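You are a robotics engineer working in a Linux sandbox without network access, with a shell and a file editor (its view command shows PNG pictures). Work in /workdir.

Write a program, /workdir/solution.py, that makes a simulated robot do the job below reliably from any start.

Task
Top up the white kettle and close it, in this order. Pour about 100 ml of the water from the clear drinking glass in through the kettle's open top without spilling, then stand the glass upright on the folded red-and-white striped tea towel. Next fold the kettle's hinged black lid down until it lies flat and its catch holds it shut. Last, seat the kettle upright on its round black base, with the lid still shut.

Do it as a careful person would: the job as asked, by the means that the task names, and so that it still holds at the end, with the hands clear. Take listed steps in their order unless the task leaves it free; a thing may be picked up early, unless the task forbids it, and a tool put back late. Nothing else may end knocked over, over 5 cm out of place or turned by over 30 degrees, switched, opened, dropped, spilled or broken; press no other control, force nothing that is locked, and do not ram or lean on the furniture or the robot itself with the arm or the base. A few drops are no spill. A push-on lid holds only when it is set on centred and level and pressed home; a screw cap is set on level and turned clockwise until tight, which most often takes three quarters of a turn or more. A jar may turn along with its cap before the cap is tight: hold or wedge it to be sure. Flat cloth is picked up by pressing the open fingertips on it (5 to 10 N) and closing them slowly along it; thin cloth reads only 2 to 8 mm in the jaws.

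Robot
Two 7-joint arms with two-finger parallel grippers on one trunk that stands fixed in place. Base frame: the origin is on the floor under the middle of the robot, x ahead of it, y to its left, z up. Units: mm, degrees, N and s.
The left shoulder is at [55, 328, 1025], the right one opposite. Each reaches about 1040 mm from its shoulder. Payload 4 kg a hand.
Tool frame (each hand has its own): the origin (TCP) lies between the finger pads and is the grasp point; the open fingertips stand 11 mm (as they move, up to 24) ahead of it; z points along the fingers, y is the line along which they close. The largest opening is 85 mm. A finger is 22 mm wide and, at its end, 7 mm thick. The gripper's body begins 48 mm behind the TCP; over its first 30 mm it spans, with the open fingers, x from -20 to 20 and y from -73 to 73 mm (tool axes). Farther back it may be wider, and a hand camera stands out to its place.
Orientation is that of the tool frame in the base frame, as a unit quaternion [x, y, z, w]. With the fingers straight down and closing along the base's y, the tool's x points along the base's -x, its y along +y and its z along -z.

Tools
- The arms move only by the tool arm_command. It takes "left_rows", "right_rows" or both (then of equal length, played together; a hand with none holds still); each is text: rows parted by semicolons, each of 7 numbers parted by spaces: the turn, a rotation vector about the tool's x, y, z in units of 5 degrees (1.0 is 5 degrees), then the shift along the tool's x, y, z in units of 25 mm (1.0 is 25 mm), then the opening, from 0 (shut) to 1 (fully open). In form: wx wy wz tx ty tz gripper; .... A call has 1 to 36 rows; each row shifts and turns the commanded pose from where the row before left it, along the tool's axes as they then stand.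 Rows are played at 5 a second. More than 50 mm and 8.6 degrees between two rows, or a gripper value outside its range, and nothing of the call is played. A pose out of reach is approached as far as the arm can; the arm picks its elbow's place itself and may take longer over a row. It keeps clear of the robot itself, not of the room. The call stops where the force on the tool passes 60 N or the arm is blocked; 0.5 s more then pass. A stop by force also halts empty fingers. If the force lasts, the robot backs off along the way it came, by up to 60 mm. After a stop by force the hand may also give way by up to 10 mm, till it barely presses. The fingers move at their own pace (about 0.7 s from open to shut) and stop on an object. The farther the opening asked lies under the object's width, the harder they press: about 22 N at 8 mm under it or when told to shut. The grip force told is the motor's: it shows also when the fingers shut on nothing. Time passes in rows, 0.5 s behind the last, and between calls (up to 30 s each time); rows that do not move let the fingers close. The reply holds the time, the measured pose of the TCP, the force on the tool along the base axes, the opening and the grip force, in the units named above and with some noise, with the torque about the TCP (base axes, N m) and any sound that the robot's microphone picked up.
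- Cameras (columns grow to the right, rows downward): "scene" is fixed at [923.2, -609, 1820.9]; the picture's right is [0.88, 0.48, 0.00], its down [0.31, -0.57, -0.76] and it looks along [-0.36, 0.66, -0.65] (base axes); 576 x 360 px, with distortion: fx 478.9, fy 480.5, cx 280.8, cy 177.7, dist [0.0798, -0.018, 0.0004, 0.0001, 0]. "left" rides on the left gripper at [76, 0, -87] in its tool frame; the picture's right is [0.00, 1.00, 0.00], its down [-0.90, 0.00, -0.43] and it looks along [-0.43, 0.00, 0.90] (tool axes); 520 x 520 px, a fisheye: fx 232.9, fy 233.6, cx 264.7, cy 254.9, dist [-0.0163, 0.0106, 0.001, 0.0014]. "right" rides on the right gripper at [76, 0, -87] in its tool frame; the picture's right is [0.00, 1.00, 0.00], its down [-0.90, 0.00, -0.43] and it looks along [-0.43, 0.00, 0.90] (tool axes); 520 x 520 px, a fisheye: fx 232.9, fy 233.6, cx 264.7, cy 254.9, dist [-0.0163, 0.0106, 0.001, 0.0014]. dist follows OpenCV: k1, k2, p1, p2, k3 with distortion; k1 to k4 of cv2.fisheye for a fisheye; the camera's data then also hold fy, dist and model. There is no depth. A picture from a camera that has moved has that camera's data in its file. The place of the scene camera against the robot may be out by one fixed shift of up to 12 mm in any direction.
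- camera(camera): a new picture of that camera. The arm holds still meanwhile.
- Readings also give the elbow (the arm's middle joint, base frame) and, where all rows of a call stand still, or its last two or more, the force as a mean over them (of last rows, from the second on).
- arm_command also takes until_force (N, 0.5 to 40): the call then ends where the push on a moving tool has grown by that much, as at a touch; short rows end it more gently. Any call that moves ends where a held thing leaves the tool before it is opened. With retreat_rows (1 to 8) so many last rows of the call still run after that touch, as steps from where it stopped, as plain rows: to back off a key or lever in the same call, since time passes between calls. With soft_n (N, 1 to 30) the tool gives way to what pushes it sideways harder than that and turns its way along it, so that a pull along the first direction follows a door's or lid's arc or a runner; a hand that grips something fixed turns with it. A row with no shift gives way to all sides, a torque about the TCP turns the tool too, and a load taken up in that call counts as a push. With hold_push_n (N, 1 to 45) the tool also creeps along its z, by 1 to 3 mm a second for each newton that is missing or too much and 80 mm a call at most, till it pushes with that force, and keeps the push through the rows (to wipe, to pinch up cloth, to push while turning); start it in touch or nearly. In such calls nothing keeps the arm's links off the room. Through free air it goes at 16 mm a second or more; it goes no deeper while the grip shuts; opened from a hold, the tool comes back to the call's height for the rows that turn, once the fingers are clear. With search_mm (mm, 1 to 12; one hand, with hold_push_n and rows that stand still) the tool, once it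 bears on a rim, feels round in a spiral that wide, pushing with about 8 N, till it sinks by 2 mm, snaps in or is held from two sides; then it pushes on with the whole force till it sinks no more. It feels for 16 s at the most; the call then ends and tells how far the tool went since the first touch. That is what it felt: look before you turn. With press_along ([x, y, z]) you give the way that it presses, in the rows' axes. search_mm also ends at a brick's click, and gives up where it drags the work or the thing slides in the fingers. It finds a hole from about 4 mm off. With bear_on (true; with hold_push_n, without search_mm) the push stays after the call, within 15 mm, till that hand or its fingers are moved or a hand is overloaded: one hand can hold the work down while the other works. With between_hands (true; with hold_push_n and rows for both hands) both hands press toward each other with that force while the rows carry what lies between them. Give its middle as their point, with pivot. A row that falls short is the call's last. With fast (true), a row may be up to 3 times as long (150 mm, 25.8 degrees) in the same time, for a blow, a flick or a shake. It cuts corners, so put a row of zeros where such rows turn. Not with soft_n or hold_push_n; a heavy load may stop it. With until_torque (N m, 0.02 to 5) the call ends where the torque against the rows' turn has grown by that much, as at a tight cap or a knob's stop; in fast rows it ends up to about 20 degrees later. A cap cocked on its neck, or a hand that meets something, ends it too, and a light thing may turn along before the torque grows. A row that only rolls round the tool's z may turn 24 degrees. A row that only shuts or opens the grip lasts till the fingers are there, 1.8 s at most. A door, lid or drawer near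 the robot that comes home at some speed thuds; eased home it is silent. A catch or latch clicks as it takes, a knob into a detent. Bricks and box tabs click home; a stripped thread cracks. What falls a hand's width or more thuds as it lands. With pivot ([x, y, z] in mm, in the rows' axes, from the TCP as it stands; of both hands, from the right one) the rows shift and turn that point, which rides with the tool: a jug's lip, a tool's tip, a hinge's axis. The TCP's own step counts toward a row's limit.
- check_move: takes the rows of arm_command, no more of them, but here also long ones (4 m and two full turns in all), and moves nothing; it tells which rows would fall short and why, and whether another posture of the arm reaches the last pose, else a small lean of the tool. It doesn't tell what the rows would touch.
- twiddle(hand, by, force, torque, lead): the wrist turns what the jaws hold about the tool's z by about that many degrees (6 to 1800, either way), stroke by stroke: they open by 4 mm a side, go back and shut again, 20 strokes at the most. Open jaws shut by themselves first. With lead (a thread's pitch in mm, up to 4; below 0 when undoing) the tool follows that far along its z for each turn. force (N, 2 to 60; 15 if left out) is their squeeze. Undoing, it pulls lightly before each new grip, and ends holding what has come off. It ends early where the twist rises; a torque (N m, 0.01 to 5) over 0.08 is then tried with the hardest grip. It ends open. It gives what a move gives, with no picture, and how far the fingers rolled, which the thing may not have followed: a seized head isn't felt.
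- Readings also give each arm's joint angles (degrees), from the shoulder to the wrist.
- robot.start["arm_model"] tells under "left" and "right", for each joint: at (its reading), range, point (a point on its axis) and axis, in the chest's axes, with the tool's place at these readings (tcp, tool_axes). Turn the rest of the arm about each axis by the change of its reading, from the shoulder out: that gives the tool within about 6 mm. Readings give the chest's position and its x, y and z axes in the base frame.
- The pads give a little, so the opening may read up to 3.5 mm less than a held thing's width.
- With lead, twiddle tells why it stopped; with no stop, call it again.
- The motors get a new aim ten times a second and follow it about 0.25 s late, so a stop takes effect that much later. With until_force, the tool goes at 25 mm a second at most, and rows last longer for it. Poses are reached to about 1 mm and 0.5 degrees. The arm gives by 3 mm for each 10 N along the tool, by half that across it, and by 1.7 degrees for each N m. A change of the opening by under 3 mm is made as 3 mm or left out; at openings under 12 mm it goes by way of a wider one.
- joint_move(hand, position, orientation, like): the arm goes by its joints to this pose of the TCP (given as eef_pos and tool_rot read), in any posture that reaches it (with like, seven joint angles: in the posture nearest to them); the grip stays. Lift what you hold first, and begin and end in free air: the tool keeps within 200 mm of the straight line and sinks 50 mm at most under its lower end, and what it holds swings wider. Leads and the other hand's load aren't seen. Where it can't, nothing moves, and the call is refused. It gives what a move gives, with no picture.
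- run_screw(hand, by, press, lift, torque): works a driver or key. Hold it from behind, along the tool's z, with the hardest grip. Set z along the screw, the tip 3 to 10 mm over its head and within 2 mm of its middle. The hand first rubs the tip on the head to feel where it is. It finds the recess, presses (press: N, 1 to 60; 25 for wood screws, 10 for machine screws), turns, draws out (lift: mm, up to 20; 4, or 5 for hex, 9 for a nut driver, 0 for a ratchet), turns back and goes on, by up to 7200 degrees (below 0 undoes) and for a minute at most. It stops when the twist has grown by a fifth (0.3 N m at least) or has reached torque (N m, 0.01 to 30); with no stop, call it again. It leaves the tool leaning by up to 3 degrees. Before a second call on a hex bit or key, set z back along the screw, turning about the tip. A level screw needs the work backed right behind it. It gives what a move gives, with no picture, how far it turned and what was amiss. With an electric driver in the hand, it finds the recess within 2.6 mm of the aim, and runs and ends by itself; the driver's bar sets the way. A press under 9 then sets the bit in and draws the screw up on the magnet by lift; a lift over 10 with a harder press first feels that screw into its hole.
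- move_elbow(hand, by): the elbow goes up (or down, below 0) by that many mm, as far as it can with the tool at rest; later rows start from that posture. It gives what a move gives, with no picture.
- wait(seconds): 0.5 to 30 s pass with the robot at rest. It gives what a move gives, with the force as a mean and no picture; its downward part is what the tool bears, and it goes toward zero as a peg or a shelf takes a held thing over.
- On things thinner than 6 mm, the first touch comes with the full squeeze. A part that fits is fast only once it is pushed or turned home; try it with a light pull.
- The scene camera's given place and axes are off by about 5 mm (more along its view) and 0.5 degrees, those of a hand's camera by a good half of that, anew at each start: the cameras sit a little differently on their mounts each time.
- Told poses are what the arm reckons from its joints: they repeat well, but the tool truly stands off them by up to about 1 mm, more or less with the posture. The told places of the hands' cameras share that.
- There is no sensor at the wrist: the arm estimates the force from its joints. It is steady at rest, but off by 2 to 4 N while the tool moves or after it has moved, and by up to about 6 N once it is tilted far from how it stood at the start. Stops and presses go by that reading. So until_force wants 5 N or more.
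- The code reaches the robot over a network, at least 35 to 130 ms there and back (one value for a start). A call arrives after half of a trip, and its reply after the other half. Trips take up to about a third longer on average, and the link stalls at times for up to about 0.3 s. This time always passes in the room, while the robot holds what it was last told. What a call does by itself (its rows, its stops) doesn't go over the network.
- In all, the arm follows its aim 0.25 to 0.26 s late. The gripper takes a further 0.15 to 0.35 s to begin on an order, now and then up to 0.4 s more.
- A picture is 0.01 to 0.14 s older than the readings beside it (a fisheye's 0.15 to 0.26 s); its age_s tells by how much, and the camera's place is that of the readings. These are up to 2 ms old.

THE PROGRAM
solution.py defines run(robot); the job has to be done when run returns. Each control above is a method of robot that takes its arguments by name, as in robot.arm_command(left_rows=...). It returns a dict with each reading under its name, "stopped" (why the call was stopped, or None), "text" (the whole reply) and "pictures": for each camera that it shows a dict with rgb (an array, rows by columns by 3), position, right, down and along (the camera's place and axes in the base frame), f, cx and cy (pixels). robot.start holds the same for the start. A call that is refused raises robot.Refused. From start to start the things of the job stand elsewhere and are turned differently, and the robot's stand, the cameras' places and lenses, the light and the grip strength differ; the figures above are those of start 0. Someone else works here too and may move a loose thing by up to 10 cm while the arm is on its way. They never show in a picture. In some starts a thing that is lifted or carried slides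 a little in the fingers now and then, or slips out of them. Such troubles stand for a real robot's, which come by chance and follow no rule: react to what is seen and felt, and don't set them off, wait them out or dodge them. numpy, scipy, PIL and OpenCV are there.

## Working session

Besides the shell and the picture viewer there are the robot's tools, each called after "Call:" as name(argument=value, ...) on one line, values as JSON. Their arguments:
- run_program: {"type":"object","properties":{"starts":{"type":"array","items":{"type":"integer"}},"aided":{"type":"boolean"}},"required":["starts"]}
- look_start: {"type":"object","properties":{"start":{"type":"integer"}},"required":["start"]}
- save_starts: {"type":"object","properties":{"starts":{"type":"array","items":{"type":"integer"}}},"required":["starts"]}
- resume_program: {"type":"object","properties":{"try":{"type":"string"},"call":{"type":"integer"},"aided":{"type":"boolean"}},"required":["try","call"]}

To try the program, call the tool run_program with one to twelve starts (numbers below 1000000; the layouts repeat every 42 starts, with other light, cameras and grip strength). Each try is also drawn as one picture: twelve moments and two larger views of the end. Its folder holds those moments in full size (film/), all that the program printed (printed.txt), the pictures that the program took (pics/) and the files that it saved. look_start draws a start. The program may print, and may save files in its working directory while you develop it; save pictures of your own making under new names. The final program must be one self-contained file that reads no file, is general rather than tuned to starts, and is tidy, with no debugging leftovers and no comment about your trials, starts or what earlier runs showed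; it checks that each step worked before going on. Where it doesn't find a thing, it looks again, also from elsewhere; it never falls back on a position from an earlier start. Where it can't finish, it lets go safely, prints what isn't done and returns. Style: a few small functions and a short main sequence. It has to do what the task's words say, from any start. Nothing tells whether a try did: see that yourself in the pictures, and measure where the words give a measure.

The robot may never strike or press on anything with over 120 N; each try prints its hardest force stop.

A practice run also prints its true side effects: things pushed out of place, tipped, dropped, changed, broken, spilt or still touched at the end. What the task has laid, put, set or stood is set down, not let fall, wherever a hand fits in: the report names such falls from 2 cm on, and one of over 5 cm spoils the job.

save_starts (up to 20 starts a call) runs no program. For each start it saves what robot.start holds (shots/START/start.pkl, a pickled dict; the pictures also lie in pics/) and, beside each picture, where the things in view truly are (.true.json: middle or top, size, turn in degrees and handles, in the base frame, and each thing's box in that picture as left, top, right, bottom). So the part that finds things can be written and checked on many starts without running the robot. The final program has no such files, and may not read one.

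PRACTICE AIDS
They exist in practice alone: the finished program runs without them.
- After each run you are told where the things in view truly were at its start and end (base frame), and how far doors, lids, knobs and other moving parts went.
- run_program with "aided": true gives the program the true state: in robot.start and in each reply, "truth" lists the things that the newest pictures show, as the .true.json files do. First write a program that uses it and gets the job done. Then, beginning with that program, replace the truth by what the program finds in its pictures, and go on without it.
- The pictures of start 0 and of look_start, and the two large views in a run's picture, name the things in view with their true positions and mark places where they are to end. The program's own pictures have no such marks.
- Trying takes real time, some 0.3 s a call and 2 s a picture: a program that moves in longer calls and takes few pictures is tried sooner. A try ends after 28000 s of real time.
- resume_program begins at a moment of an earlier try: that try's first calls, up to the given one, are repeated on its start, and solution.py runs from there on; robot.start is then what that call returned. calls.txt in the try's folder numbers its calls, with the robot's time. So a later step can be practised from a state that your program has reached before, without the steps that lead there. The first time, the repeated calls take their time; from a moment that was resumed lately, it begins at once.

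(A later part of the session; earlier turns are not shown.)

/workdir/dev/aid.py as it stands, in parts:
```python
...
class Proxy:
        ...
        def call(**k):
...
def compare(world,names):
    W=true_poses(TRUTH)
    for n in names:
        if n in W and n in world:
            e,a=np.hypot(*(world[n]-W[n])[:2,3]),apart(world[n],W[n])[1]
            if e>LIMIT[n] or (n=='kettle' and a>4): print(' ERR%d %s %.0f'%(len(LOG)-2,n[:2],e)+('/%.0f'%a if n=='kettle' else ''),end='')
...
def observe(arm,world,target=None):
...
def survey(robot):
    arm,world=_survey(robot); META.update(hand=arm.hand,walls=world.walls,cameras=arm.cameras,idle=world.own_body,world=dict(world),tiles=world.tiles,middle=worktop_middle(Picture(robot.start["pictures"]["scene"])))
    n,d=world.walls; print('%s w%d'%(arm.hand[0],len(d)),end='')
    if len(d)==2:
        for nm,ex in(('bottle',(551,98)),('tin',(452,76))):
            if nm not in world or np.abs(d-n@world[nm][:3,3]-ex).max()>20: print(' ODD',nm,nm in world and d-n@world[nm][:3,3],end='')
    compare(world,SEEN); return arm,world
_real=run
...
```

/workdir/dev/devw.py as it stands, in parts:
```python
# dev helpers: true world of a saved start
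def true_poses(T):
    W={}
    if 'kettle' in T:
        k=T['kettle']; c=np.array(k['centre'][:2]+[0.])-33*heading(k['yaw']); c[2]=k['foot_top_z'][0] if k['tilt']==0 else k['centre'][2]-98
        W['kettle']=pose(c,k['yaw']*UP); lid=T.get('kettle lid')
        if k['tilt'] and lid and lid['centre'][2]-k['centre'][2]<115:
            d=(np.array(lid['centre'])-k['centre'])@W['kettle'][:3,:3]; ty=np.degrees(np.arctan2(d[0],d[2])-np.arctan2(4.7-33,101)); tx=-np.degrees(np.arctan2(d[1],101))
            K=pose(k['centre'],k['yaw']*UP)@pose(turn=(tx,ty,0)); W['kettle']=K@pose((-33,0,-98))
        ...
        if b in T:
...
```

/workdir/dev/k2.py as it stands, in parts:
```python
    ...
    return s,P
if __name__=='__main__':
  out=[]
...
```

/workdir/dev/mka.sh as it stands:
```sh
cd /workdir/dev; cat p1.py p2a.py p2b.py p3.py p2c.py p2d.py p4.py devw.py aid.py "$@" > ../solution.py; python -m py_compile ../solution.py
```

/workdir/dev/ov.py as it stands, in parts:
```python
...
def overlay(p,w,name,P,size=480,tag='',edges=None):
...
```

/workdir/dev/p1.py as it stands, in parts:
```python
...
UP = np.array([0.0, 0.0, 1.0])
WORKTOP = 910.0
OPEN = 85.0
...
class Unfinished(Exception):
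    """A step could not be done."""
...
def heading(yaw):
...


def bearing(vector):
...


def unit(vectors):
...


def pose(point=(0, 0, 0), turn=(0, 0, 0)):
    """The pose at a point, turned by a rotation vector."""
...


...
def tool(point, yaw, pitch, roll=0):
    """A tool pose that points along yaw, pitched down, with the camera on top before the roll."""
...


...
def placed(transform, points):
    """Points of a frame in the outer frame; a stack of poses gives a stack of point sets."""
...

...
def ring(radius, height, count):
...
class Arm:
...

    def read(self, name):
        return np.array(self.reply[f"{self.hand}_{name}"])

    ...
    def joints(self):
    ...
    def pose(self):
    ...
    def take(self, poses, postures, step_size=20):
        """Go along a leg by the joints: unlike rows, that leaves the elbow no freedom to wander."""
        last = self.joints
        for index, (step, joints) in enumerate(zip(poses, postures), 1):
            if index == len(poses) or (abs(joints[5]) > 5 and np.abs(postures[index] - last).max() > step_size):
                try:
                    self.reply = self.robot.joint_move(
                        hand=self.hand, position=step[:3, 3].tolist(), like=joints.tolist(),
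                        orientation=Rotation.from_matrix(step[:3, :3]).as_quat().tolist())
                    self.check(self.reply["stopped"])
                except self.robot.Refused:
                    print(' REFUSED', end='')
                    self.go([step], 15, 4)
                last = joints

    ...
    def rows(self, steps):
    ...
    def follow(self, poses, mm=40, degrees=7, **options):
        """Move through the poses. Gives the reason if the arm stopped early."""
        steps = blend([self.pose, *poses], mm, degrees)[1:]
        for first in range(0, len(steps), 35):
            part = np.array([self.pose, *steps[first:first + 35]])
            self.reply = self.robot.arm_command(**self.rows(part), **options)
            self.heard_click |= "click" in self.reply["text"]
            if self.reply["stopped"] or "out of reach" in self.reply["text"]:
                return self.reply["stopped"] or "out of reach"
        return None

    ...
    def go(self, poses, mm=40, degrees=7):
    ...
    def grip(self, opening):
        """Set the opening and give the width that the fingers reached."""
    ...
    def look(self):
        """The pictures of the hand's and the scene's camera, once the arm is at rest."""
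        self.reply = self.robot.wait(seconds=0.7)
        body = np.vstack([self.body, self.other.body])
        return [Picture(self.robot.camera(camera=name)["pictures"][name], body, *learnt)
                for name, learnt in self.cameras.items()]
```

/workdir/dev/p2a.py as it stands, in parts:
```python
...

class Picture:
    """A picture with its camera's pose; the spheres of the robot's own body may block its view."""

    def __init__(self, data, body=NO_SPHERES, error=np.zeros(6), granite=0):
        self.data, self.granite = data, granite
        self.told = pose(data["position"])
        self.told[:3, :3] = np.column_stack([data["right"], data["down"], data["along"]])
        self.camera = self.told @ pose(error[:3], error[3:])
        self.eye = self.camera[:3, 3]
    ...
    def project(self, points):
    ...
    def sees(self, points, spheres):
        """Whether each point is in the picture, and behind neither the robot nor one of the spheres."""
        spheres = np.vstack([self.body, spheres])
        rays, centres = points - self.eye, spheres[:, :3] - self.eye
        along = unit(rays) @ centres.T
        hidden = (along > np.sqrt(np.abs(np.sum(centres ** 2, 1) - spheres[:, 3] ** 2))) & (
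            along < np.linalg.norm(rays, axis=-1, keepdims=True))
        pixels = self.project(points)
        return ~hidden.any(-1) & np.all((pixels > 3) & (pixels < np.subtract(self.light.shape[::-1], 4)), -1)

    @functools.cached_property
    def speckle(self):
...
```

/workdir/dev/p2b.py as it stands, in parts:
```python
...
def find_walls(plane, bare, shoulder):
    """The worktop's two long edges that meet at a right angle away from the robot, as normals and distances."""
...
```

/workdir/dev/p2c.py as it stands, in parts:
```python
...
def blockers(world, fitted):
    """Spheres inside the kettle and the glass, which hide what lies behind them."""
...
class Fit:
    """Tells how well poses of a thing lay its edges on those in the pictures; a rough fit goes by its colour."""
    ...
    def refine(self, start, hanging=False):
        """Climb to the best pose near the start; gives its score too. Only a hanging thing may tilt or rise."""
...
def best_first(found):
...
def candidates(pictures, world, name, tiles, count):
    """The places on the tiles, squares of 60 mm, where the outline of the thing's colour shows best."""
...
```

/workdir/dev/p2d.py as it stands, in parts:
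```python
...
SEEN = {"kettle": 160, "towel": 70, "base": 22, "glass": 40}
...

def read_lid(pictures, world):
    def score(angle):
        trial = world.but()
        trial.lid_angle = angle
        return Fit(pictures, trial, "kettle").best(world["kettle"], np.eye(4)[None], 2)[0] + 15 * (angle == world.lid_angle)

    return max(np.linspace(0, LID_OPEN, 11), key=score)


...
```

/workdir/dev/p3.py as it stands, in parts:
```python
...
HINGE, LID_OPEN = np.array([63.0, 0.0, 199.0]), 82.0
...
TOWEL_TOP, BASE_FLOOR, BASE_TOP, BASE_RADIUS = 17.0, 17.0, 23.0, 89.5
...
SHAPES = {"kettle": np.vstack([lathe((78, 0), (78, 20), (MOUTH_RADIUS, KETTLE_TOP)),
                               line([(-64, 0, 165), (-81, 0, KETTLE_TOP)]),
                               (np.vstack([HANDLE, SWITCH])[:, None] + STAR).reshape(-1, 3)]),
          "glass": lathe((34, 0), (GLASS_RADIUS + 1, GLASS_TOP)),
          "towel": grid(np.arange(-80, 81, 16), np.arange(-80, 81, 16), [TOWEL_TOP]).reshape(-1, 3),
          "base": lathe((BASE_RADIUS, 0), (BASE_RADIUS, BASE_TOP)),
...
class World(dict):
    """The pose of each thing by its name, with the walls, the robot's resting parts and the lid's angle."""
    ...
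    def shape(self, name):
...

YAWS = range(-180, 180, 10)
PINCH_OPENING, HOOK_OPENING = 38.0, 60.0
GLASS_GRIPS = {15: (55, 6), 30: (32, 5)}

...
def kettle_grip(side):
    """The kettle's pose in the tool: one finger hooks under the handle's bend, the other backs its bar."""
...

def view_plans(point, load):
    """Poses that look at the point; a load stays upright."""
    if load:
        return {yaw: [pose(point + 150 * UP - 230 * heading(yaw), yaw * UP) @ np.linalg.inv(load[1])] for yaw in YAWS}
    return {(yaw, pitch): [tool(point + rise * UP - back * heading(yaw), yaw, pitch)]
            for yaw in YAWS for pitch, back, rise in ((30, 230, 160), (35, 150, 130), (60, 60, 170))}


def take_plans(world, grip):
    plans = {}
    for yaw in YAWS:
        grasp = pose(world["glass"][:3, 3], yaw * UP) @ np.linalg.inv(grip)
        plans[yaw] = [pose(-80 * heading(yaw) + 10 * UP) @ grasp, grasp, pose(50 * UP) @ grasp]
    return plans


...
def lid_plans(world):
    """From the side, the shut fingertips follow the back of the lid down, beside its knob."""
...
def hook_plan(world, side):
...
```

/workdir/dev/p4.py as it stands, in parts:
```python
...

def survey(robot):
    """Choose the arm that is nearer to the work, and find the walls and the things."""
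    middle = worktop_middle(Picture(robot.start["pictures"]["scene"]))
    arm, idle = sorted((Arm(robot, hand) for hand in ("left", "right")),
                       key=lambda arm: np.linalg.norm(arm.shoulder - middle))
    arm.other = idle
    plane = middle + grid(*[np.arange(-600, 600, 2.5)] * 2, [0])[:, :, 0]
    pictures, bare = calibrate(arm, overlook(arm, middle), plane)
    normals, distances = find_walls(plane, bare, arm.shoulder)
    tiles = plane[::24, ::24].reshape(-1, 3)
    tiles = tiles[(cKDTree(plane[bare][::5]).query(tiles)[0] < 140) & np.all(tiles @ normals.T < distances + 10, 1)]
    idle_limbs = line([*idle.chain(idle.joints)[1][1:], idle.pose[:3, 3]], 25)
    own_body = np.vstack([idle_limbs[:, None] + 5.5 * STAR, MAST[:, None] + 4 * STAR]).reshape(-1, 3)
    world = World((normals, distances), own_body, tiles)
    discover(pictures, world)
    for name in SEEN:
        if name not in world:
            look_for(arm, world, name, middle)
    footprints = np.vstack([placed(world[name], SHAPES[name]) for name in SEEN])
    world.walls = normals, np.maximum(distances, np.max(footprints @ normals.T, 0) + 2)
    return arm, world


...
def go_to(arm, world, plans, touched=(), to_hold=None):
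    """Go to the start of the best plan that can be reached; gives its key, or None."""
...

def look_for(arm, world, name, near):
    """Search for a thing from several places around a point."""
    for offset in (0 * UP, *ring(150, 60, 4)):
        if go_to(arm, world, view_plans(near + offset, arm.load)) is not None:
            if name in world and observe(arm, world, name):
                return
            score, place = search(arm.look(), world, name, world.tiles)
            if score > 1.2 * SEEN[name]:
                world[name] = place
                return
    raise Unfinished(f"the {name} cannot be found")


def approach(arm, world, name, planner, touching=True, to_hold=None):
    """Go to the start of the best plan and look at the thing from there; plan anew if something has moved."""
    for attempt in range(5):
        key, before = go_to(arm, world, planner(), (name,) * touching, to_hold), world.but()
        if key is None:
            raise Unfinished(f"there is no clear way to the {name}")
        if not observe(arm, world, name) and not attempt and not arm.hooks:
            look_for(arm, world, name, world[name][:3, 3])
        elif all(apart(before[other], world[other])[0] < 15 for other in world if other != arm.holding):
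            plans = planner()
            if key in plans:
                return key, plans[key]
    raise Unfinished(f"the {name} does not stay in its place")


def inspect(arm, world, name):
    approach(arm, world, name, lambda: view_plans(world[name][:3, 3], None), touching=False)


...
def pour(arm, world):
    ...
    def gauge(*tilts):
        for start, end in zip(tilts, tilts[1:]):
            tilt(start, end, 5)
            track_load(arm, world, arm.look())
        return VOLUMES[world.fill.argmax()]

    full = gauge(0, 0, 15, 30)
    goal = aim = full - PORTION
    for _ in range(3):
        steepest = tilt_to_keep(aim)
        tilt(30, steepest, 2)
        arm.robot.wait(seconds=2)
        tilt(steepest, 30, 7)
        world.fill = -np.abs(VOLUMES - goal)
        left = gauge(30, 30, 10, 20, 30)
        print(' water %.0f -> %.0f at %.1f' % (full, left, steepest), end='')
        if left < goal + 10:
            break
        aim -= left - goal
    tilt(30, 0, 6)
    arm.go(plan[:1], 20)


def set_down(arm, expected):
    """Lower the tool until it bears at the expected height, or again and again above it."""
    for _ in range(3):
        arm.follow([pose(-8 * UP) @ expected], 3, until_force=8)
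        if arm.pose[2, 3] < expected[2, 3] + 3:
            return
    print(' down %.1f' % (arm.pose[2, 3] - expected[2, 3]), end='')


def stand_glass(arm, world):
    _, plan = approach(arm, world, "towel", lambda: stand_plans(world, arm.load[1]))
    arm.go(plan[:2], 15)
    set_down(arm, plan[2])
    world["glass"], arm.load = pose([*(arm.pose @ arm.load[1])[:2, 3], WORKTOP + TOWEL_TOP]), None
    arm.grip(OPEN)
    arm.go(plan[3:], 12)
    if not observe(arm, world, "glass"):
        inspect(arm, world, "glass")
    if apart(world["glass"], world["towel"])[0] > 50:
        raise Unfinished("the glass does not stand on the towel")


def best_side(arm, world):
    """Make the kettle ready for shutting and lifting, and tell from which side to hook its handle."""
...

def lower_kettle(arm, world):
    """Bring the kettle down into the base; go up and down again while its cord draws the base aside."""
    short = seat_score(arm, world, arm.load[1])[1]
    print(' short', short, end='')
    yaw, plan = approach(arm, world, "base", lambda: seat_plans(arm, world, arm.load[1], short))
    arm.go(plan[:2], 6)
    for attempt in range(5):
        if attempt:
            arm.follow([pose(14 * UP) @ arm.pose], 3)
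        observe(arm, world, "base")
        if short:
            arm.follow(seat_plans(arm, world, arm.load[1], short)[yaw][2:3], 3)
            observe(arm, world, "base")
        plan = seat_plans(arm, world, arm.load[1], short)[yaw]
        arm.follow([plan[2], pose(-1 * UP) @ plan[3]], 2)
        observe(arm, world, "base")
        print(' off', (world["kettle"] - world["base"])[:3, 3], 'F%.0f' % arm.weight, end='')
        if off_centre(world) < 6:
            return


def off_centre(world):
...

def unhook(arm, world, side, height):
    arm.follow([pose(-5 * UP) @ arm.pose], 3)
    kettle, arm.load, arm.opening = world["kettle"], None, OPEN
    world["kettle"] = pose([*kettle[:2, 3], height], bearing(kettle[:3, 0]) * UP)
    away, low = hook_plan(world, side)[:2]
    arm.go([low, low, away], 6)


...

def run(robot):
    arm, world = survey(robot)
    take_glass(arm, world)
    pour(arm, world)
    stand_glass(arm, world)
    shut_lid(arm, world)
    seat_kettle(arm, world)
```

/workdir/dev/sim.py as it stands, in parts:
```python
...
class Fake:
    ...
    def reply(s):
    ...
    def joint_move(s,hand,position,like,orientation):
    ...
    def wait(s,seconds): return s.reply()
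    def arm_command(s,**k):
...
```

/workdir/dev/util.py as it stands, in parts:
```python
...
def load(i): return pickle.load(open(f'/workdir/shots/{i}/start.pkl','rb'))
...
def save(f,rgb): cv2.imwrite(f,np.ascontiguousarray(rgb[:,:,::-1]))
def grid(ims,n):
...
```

```bash
cd /workdir/dev; cat > ds.py <<'E'
# dataset from logs
import pickle,sys,glob,time,os
for f in('p1','p2a','p2b','p3','p2c','p2d','devw'): exec(open(f+'.py').read())
import util
np.set_printoptions(precision=1,suppress=True,linewidth=200)
class R: pass
def arm_at(D,reply,h=None):
    r=R(); r.start=D.M['start']; a=Arm(r,h or D.M['hand']); a.reply=reply; return a
def load_run(d):
    M,L=pickle.load(open(f'/workdir/runs/{d}/log.pkl','rb')); D=R(); D.name=d; D.M=M; D.L=L
    if 'middle' in M: D.plane=M['middle']+grid(*[np.arange(-600, 600, 2.5)] * 2, [0])[:, :, 0]
    c=f'/workdir/runs/{d}/cal.pkl'
    if 'cameras' in M: D.err,D.granite=zip(*M['cameras'].values())
    elif os.path.exists(c): D.err,D.bare,D.granite=pickle.load(open(c,'rb'))
    return D
def pic(D,i):
    l=D.L[i]; k=int(l['cam']=='scene')
    return Picture(l['pic'],np.vstack([arm_at(D,l['last'],h).body for h in('left','right')]),D.err[k],D.granite[k])
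def true_at(D,i):
    j=i+1 if i+1<len(D.L) and D.L[i]['cam']!='scene' and D.L[i+1]['cam']=='scene' else i
    return true_poses(D.L[j]['all'])
def world_at(D,i,when='before'):
    w=World(D.M['walls'],D.M['idle'],D.M.get('tiles')); w.update(D.L[i][when][0]); w.lid_angle=D.L[i][when][1]; return w
def names(pat='0[3-9]*'):
    return [d.split('/')[-2] for d in sorted(glob.glob(f'/workdir/runs/{pat}/log.pkl'))]
E
cat > b1.py <<'E'
from ds import *
for d in names('032*'):
    D=load_run(d); h=D.M['hand']; i=[i for i,l in enumerate(D.L) if l.get('load') and l['load'][0]=='kettle'][0]; n=D.L[i]['n']
    print(d,[(r[h+'_ft_force'][2],r[h+'_gripper_width']) for k,nm,r in D.M['trace'] if n-9<k<n])
    nn,dd=D.M['walls']; T={nm:np.linalg.solve(nn[:,:2],dd-ex) for nm,ex in(('bottle',(551,98)),('tin',(452,76)))}
    for nm in T:
        t=time.time(); row=[]
        for i,l in enumerate(D.L):
            if 'before' in l and l['cam']!='scene':
                s,P=candidates([pic(D,i),pic(D,i+1)],world_at(D,i),nm,D.M['tiles'],1)[0]; row.append('%.0f/%.0f'%(s,np.linalg.norm(P[:2,3]-T[nm])))
        print(' ',nm,*row,'%.1fs'%((time.time()-t)/len(row)))
E
OMP_NUM_THREADS=1 python b1.py
```

```text
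032_start1 [(-0.9, 85.3), (-1.9, 85.3), (-9.6, 84.2), (-0.3, 62.6), (-15.9, 62.3), (-16.7, 62.3)]
  bottle 26/40 24/40 23/20 35/0 21/40 21/40 24/40 21/41 22/41 21/0 47/0 55/0 44/0 30/40 26/40 23/40 29/40 29/40 29/40 29/40 29/40 33/10 34/10 0.4s
  tin 26/9 27/49 35/14 9/63 29/1 36/1 18/1 16/22 31/9 42/1 39/1 35/1 45/1 13/63 30/1 9/9 13/63 14/63 14/63 13/63 13/63 32/1 32/1 0.4s
032_start3 [(1.2, 84.7), (0.6, 84.7), (-5.7, 84.3), (0.2, 63.6), (-12.6, 63.2), (-12.7, 63.2)]
  bottle 68/1 96/1 106/1 55/1 48/1 55/1 120/1 92/1 96/1 94/1 49/1 93/1 102/1 102/1 50/1 96/1 0.4s
  tin 24/45 17/30 27/30 21/45 21/45 21/45 26/25 30/25 20/25 21/30 24/30 20/45 25/30 18/45 23/30 21/45 0.4s
032_start5 [(-3.9, 85.1), (-3.8, 85.1), (-12.3, 84.4), (-3.1, 63.5), (-17.9, 62.8), (-17.2, 62.8)]
  bottle 49/10 54/10 50/10 55/14 64/14 58/10 46/14 46/14 43/14 38/10 87/10 43/11 60/10 53/10 80/10 38/14 80/10 85/10 46/14 93/10 43/14 46/14 33/14 37/14 0.4s
  tin 23/3 22/3 22/3 22/3 22/3 17/43 22/3 22/3 39/9 21/9 44/9 22/3 21/3 21/3 50/9 22/3 17/3 52/3 38/3 36/9 22/3 22/3 35/3 23/3 0.3s
032_start7 [(1.8, 85.2), (0.7, 85.2), (-6.0, 84.4), (3.2, 63.2), (-13.1, 62.8), (-13.3, 62.8)]
  bottle 131/14 166/14 166/14 127/14 122/14 130/14 158/14 143/14 117/14 152/14 162/14 163/14 115/14 134/14 133/14 134/14 114/14 113/14 0.4s
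  tin 5/35 27/35 19/35 0/794 0/39 0/507 1/35 4/34 0/704 9/55 14/43 4/34 0/720 8/45 11/45 9/55 5/35 5/39 0.4s
```

```bash
cd /workdir/dev; cat > b2.py <<'E'
from ds import *
def overviews():
    for d in names('0[23][02359]*'):
        D=load_run(d)
        if not hasattr(D,'err'): continue
        new='cameras' in D.M; pics=[pic(D,i) for i in((0,2,4,5) if new else range(4))]
        if new: nn,dd=D.M['walls']; tiles=D.M['tiles']; W=true_at(D,4)
        else:
            nn,dd=find_walls(D.plane,D.bare,arm_at(D,D.M['start']).shoulder); tiles=D.plane[::24,::24].reshape(-1,3); W=true_poses(D.L[3]['all'])
            tiles=tiles[(cKDTree(D.plane[D.bare][::5]).query(tiles)[0]<140)&np.all(tiles@nn.T<dd+10,1)]
        T={nm:np.linalg.solve(nn[:,:2],dd-ex) for nm,ex in(('bottle',(551,98)),('tin',(452,76)))}
        w=World((nn,dd),None,tiles); w.update({k:W[k] for k in SEEN}); yield D,pics,w,T
if __name__=='__main__':
  for n,(D,pics,w,T) in enumerate(overviews()):
    print(D.name[1:].replace('start',''),end=' ')
    for nm in T:
        s,P=candidates(pics,w,nm,w.tiles,1)[0]; e=np.linalg.norm(P[:2,3]-T[nm]); print('%.0f/%.0f'%(s,e)+'!'*int(e>18),end=' ')
    print(end='| ')
E
OMP_NUM_THREADS=1 python b2.py
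```

```text
20_0 121/3 46/4 | 20_1 46/3 56/3 | 20_2 150/3 115/6 | 20_3 91/7 20/20! | 20_4 45/24! 33/11 | 20_5 89/7 20/2 | 20_6 132/7 88/1 | 20_7 20/32! 11/6 | 20_8 102/11 14/60! | 20_9 165/6 104/5 | 22_0 122/5 46/6 | 22_12 113/10 26/3 | 22_15 95/5 54/5 | 22_21 153/2 98/3 | 22_3 92/7 20/20! | 22_8 109/4 14/59! | 23_12 111/11 25/5 | 23_13 68/4 76/10 | 23_6 129/3 92/1 | 23_8 111/2 15/61! | 25_0 122/5 45/6 | 25_10 156/5 23/12 | 25_11 101/6 41/8 | 25_13 68/5 74/8 | 25_31 97/12 12/22! | 25_35 101/5 24/5 | 25_6 132/3 93/1 | 25_8 108/4 16/58! | 29_42 119/4 55/6 | 29_47 92/7 29/3 | 29_50 112/7 3/8 | 29_53 101/3 50/2 | 29_55 89/15 68/4 | 29_66 61/8 10/10 | 29_73 116/6 11/7 | 29_77 96/5 18/7 | 30_119 88/5 29/11 | 30_51 143/7 95/1 | 30_52 146/7 78/6 | 30_64 161/5 56/11 | 30_76 58/5 69/5 | 30_83 229/11 119/11 | 30_84 138/6 53/8 | 30_92 124/7 39/8 | 32_1 36/0 53/9 | 32_3 86/1 17/45! | 32_5 87/10 26/3 | 32_7 160/14 0/210! | 
```

```bash
cd /workdir/dev; cat > b3.py <<'E'
from b2 import *
ims=[]
for D,pics,w,T in overviews():
    if D.name in('020_start7','025_start8','032_start3','032_start7'):
        for p in pics:
            c=p.project(np.r_[(T['tin']+T['bottle'])/2,970]); s=3.2 if p.data['model']=='fisheye' else 2.6; A=np.array([[s,0,200-s*c[0]],[0,s,150-s*c[1]]]); im=cv2.warpAffine(p.data['rgb'],A,(400,300),flags=cv2.INTER_CUBIC)
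            for u in p.project(np.vstack([ring(37,z,12)+[*T['tin'],910] for z in(0,82)]))@A[:,:2].T+A[:,2]: cv2.circle(im,tuple(np.round(u).astype(int)),1,(255,0,0),-1)
            ims.append(im)
util.save('v.png',util.grid(ims,4))
E
OMP_NUM_THREADS=1 python b3.py
```

```text
(no output)
```

View /workdir/dev/v.png

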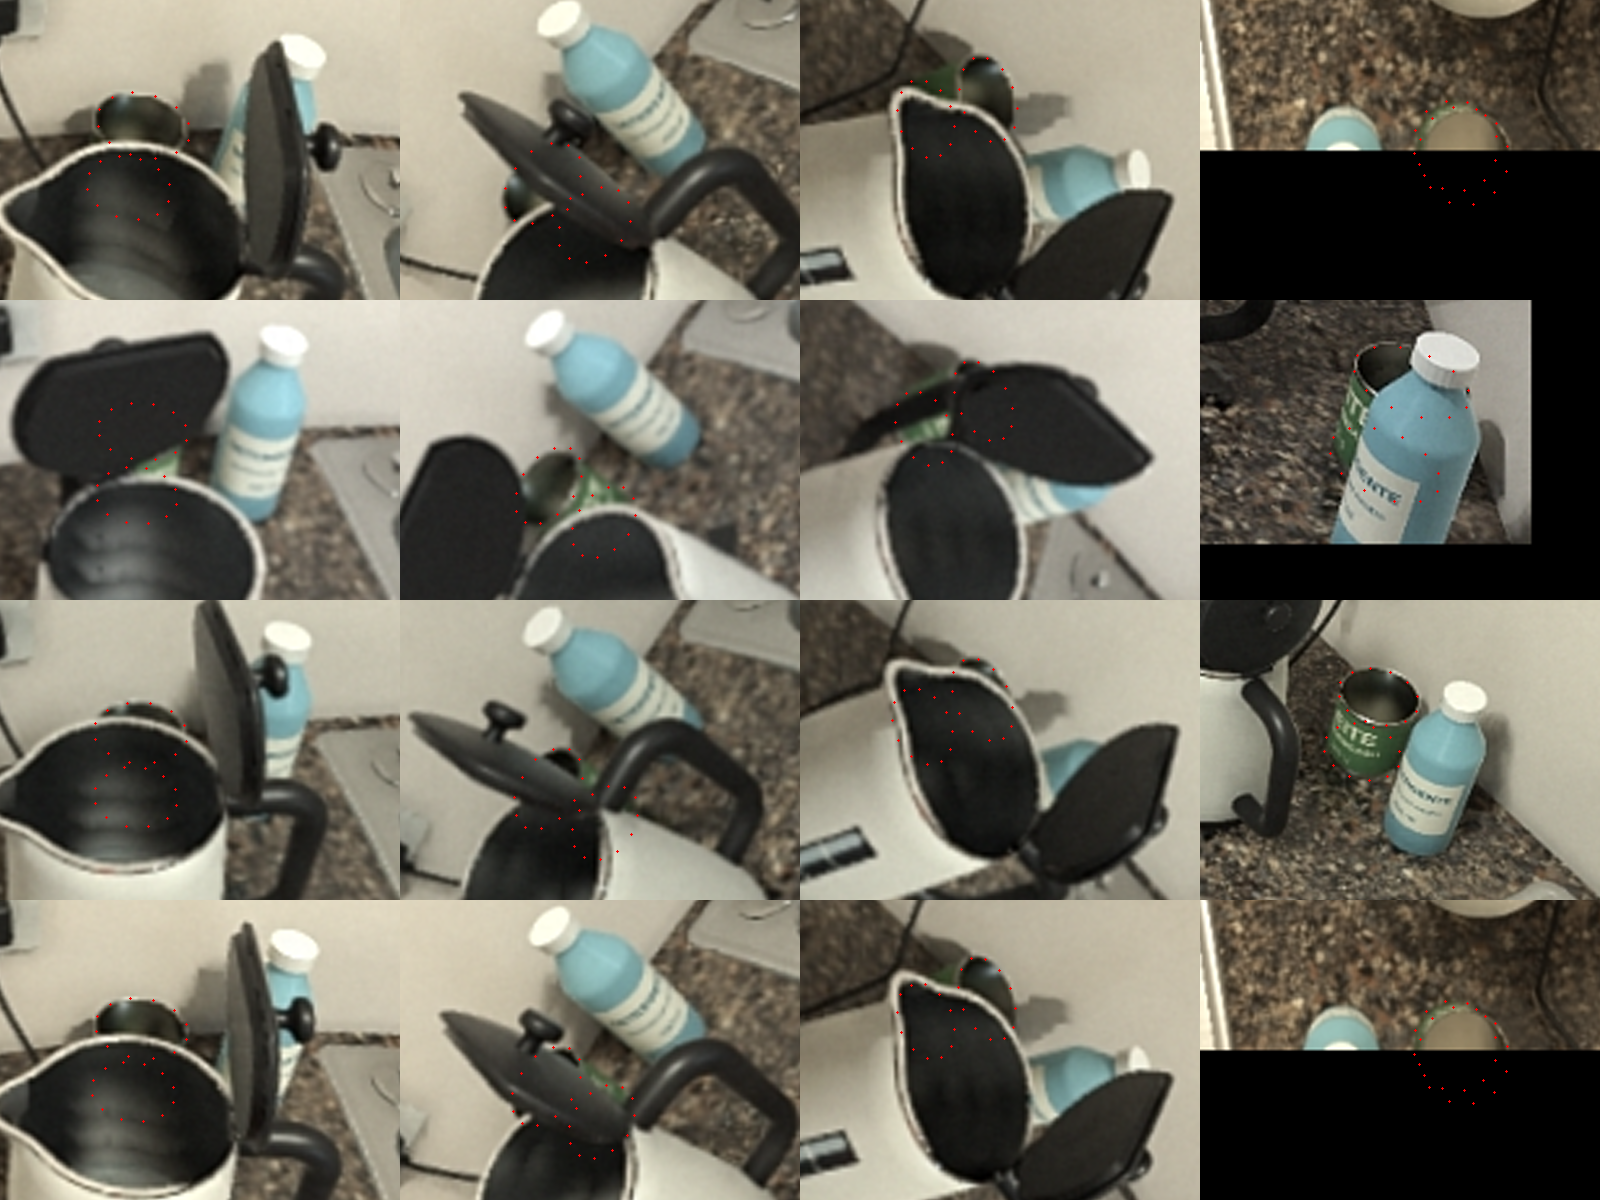

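```bash
cd /workdir/dev; python - <<'E'
def sub(f,*pairs):
    s=open(f).read()
    for a,b in zip(pairs[::2],pairs[1::2]):
        assert s.count(a)==1,(f,s.count(a),a); s=s.replace(a,b)
    open(f,'w').write(s)
open('ed.py','w').write('''def sub(f,*pairs):
    s=open(f).read()
    for a,b in zip(pairs[::2],pairs[1::2]):
        assert s.count(a)==1,(f,s.count(a),a); s=s.replace(a,b)
    open(f,'w').write(s)
def cut(f,a,b,new):
    s=open(f).read(); i=s.index(a); j=s.index(b,i+1) if b else len(s); open(f,'w').write(s[:i]+new+s[j:])
''')
from ed import cut
sub('p2a.py','''        spheres = np.vstack([self.body, spheres])
        rays, centres = points - self.eye, spheres[:, :3] - self.eye
        along = unit(rays) @ centres.T
        hidden = (along > np.sqrt(np.abs(np.sum(centres ** 2, 1) - spheres[:, 3] ** 2))) & (
            along < np.linalg.norm(rays, axis=-1, keepdims=True))
        pixels = self.project(points)
        return ~hidden.any(-1) & np.all((pixels > 3) & (pixels < np.subtract(self.light.shape[::-1], 4)), -1)
''','''        pixels = self.project(points)
        inside = np.all((pixels > 3) & (pixels < np.subtract(self.light.shape[::-1], 4)), -1)
        return inside & ~hidden(self.eye, points, np.vstack([self.body, spheres]))
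''','''class Picture:''','''def hidden(eye, points, spheres):
    """Whether each point lies behind one of the spheres."""
    rays, centres = points - eye, spheres[:, :3] - eye
    along = unit(rays) @ centres.T
    touching = np.sqrt(np.abs(np.sum(centres ** 2, 1) - spheres[:, 3] ** 2))
    return np.any((touching < along) & (along < np.linalg.norm(rays, axis=-1, keepdims=True)), -1)


class Picture:''')
cut('p3.py','def view_plans','def take_plans','''def view_plans(world, point, load=None):
    """Poses that look at the point past the kettle; a load stays upright."""
    if load:
        views = [pose(point + 150 * UP - 230 * heading(yaw), yaw * UP) @ np.linalg.inv(load[1]) for yaw in YAWS]
    else:
        views = [tool(point + rise * UP - back * heading(yaw), yaw, pitch)
                 for yaw in YAWS for pitch, back, rise in ((30, 230, 160), (35, 150, 130), (60, 60, 170))]
    spheres = blockers(world, "glass")
    spheres = spheres * (np.linalg.norm((spheres[:, :3] - point)[:, :2], axis=1).min(initial=np.inf) > 40)
    return {key: [view] for key, view in enumerate(views) if not hidden(placed(view, CAMERA[None]), point, spheres)}


''')
sub('p3.py','YAWS = range(-180, 180, 10)\n','YAWS = range(-180, 180, 10)\nCAMERA = np.array([76.0, 0.0, -87.0])\n')
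cut('p2d.py','SEEN = ','def read_lid','''SEEN = {"kettle": 160, "towel": 70, "base": 22, "bottle": 45, "tin": 30, "glass": 40}
BYSTANDERS = ("bottle", "tin")
NEARBY = grid(*[np.arange(-120, 121, 60)] * 2, [0]).reshape(-1, 3)


def search(pictures, world, name, tiles, *guesses):
    """The best score and pose of a standing thing on the tiles or near the guesses; a bystander's is rough."""
    found = candidates(pictures, world, name, tiles, 3)
    if name not in BYSTANDERS:
        found = best_first(map(Fit(pictures, world, name).settle, [*guesses, *(place for _, place in found)]))
    return found[0]


def discover(pictures, world):
    """Place the things by these pictures, a bystander even if little of it shows. Tells whether all were plain."""
    plain = True
    for name, least in SEEN.items():
        score, place = search(pictures, world, name, world.tiles)
        plain &= score > least
        if score > (2 if name in BYSTANDERS else least):
            world[name] = place
    return plain


def follow_up(pictures, world, name):
    """The score and pose of a thing at its known place, or at another nearby that fits clearly better."""
    known = world[name]
    here = (0, known) if name in BYSTANDERS else Fit(pictures, world, name).refine(known)
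    if here[0] < 2 * SEEN[name]:
        there = search(pictures, world, name, known[:3, 3] + NEARBY, known)
        if there[0] > 1.2 * here[0] + 10:
            return there
    return here


''')
sub('p2d.py','max(np.linspace(0, LID_OPEN, 11), key=score)','max(np.linspace(0, LID_OPEN, 5), key=score)',
'''    for name in SEEN:
        if name in world and not (arm.load and name == arm.load[0]):
''','''    for name in world:
        if name != arm.holding:
''')
sub('p4.py','''    discover(pictures, world)
    for name in SEEN:
        if name not in world:
            look_for(arm, world, name, middle)
    footprints = np.vstack([placed(world[name], SHAPES[name]) for name in SEEN])
''','''    find_all(arm, world, pictures, middle)
    footprints = np.vstack([placed(world[name], SHAPES[name]) for name in world if name not in BYSTANDERS])
''','''def survey(robot):''','''def find_all(arm, world, pictures, middle):
    """Find the things; while some are hidden, look behind the kettle and around the worktop."""
    for turn in (0, 60, -60, 180):
        if discover(pictures, world):
            return
        kettle = world.get("kettle", pose(middle))[:3, 3]
        spot = kettle + 160 * heading(bearing(kettle - pictures[0].eye) + turn) + 40 * UP
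        if turn and set(SEEN) - set(world) <= set(BYSTANDERS):
            return
        print(' again', end='')
        if go_to(arm, world, view_plans(world, spot)) is not None:
            pictures.append(arm.look()[0])
    raise Unfinished("not all things can be found")


def survey(robot):''',
'view_plans(near + offset, arm.load)','view_plans(world, near + offset, arm.load)',
'view_plans(world[name][:3, 3], None)','view_plans(world, world[name][:3, 3] + 20 * UP)',
'if name in world and observe(arm, world, name):','if observe(arm, world, name):',
'def look_for(arm, world, name, near):\n    """Search for a thing from several places around a point."""\n    for offset in (0 * UP, *ring(150, 60, 4)):',
'def look_for(arm, world, name):\n    """Search for a thing from several places around the one where it was last seen."""\n    for spot in world[name][:3, 3] + ring(120, 40, 4):',
'near + offset','spot','look_for(arm, world, name, world[name][:3, 3])','look_for(arm, world, name)')
cut('p4.py','    for _ in range(3):\n        _, plan = approach(arm, world, "kettle", lambda: lid_plans','def lower_kettle','''    for _ in range(3):
        _, plan = approach(arm, world, "kettle", lambda: lid_plans(world))
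        arm.follow(plan[:-2], 12)
        set_down(arm, plan[-2])
        arm.go(plan[-1:])
        if arm.heard_click:
            world.lid_angle = 0
        observe(arm, world, "kettle")
        if arm.heard_click and world.lid_angle == 0:
            return
    if world.lid_angle:
        raise Unfinished("the lid does not stay shut")


def hook_kettle(arm, world, side):
    """Hook the handle and lift the kettle; tells whether its weight is on the hand."""
    arm.grip(OPEN)
    inspect(arm, world, "kettle")
    load = "kettle", kettle_grip(side)
    _, plan = approach(arm, world, "kettle", lambda: {side: hook_plan(world, side)}, to_hold=load)
    arm.go(plan[:2], 12)
    empty = arm.weight
    arm.go(plan[2:3], 5)
    arm.grip(HOOK_OPENING)
    arm.load = "kettle", load[1] @ pose((-5, 9 * side, 4), (side, 3, 2 * side))
    arm.go([pose(22 * UP) @ plan[2]], 4)
    print(' lift %.0f' % (arm.weight - empty), end='')
    if arm.weight - empty < 8:
        arm.go(plan[2:3], 4)
        return False
    arm.go(plan[3:], 6)
    observe(arm, world)
    return True


''')
cut('p4.py','def unhook','def run(','''def unhook(arm, world, side):
    arm.follow([pose(-5 * UP) @ arm.pose], 3)
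    kettle, arm.load, arm.opening = world["kettle"], None, OPEN
    height = WORKTOP + BASE_FLOOR * (off_centre(world) < 40)
    world["kettle"] = pose([*kettle[:2, 3], height], bearing(kettle[:3, 0]) * UP)
    away, low = hook_plan(world, side)[:2]
    arm.go([low, low, away], 6)
    observe(arm, world, "kettle")


def seat_kettle(arm, world):
    arm.grip(OPEN)
    inspect(arm, world, "base")
    for _ in range(3):
        side = best_side(arm, world)
        if hook_kettle(arm, world, side):
            lower_kettle(arm, world)
        unhook(arm, world, side)
        inspect(arm, world, "kettle")
        observe(arm, world, "base")
        print(' final', (world["kettle"] - world["base"])[:2, 3], end='')
        if off_centre(world) < 10:
            return
    raise Unfinished("the kettle does not sit on its base")


''')
sub('p1.py','''            self.reply = self.robot.arm_command(**self.rows(part), **options)
            self.heard_click |= "click" in self.reply["text"]
''','''            self.call("arm_command", **self.rows(part), **options)
''','''                    self.reply = self.robot.joint_move(
                        hand=self.hand, position=step[:3, 3].tolist(), like=joints.tolist(),
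                        orientation=Rotation.from_matrix(step[:3, :3]).as_quat().tolist())
''','''                    self.call("joint_move", hand=self.hand, position=step[:3, 3].tolist(), like=joints.tolist(),
                              orientation=Rotation.from_matrix(step[:3, :3]).as_quat().tolist())
''','self.reply = self.robot.wait(seconds=0.7)','self.call("wait", seconds=0.7)',
'''    def read(self, name):''','''    def call(self, control, **arguments):
        self.reply = getattr(self.robot, control)(**arguments)
        self.heard_click |= "click" in self.reply["text"]

    def read(self, name):''')
sub('p4.py','arm.robot.wait(seconds=2)','arm.call("wait", seconds=2)')
sub('aid.py',"compare(world,SEEN)","compare(world,['kettle','glass','base','towel'])")
E
sh mka.sh; python - <<'E'
from ds import *
from ov import overlay
D=load_run('032_start5'); w=world_at(D,8); ps=[pic(D,8),pic(D,9)]; W=true_at(D,8); print(w['glass'][:3,3],W['glass'][:3,3],[Fit([p],w,'glass').refine(W['glass'])[0] for p in ps],follow_up(ps,w,'glass')[0])
util.save('v.png',np.hstack([ps[0].data['rgb']]+[overlay(p,w,'glass',W['glass'],520) for p in ps]))
E
```

```text
[654.3 132.6 910. ] [655. 134. 910.] [np.float64(12.201610111631014), np.float64(25.97658957911966)] 36.86601333982477
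```

View /workdir/dev/v.png

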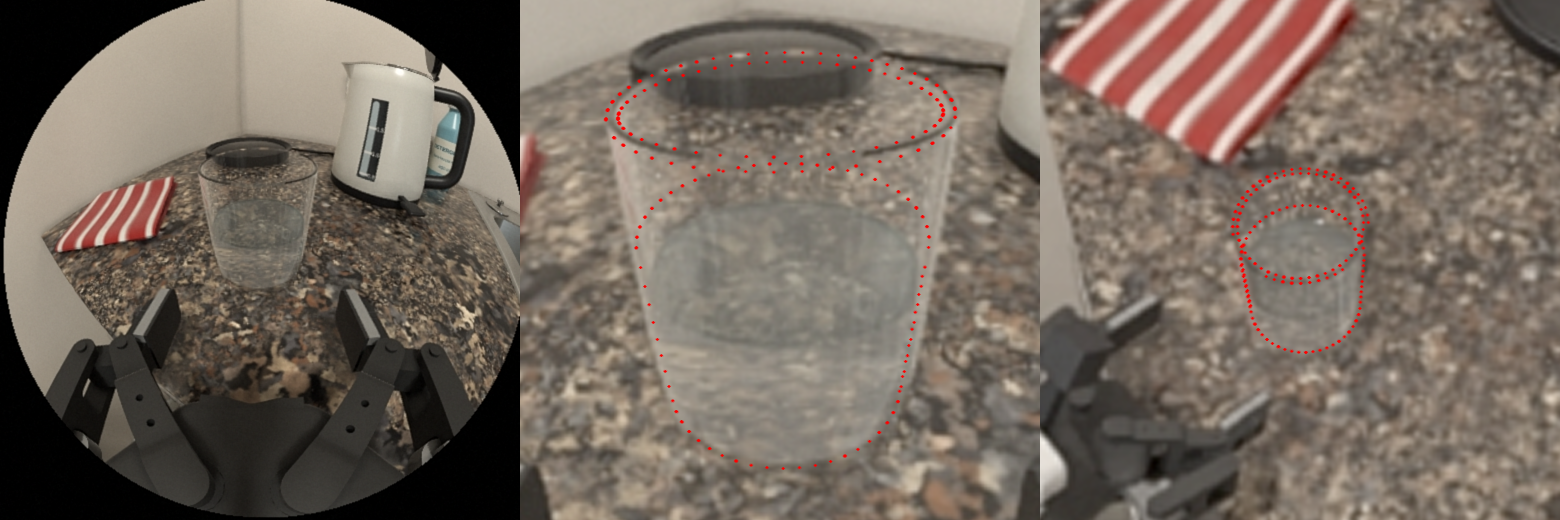

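```bash
cd /workdir/dev; ls; wc -l p*.py devw.py aid.py; cat mka.sh
```

```text
aid.py
b1.py
b2.py
b3.py
base.py
c1.py
c10.py
c11.py
c12.py
c13.py
c14.py
c2.py
c3.py
c3b.py
c4.py
c5.py
c6.py
c7.py
c8.py
c9.py
c9s.py
dbg.py
dbg2.py
dbg3.py
dbg4.py
devw.py
ds.py
e1.py
e10.py
e2.py
e3.py
e4.py
e5.py
e6.py
e7.py
e8.py
e9.py
ed.py
fail5.pkl
g1.py
hang.py
hang2.py
k0.pkl
k1.pkl
k1.py
k2.py
k3.py
kin.py
loc0.pkl
loc1.pkl
m0.png
m1.png
m2.png
m3.png
m4.png
mka.sh
mont.py
o1.txt
o2.txt
ov.py
p1.py
p1_old.py
p2a.py
p2a_old.py
p2b.py
p2b_old.py
p2c.py
p2c_region.py
p2d.py
p3.py
p3_old.py
p4.py
p4_c5.py
p4_old.py
q.py
r1.png
r1.py
r2.py
r3.py
s1.py
s2.py
s3.py
show.py
sim.py
simall.sh
sl.py
slides.py
t1.py
t10.py
t11.py
t12.py
t13.py
t2.py
t3.py
t4.py
t5.py
t6.py
t7.py
t8.py
t9.py
tab.py
tab2.py
tau2.py
tau3.py
tr.py
u1.py
u2.py
u3.py
util.py
v.png
v1.py
v2.png
v2.py
w1.py
w2.py
w3.py
w4.py
w5.py
x1.py
x2.py
x3.py
x4.py
z1.py
z2.py
z3.py
z4.py
z5.py
z6.py
z7.py
z8.py
   291 p1.py
   243 p1_old.py
    66 p2a.py
    55 p2a_old.py
    77 p2b.py
    58 p2b_old.py
   152 p2c.py
   140 p2c_region.py
   121 p2d.py
   350 p3.py
   316 p3_old.py
   343 p4.py
   228 p4_c5.py
   220 p4_old.py
    17 devw.py
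    56 aid.py
  2733 total
cd /workdir/dev; cat p1.py p2a.py p2b.py p3.py p2c.py p2d.py p4.py devw.py aid.py "$@" > ../solution.py; python -m py_compile ../solution.py
```

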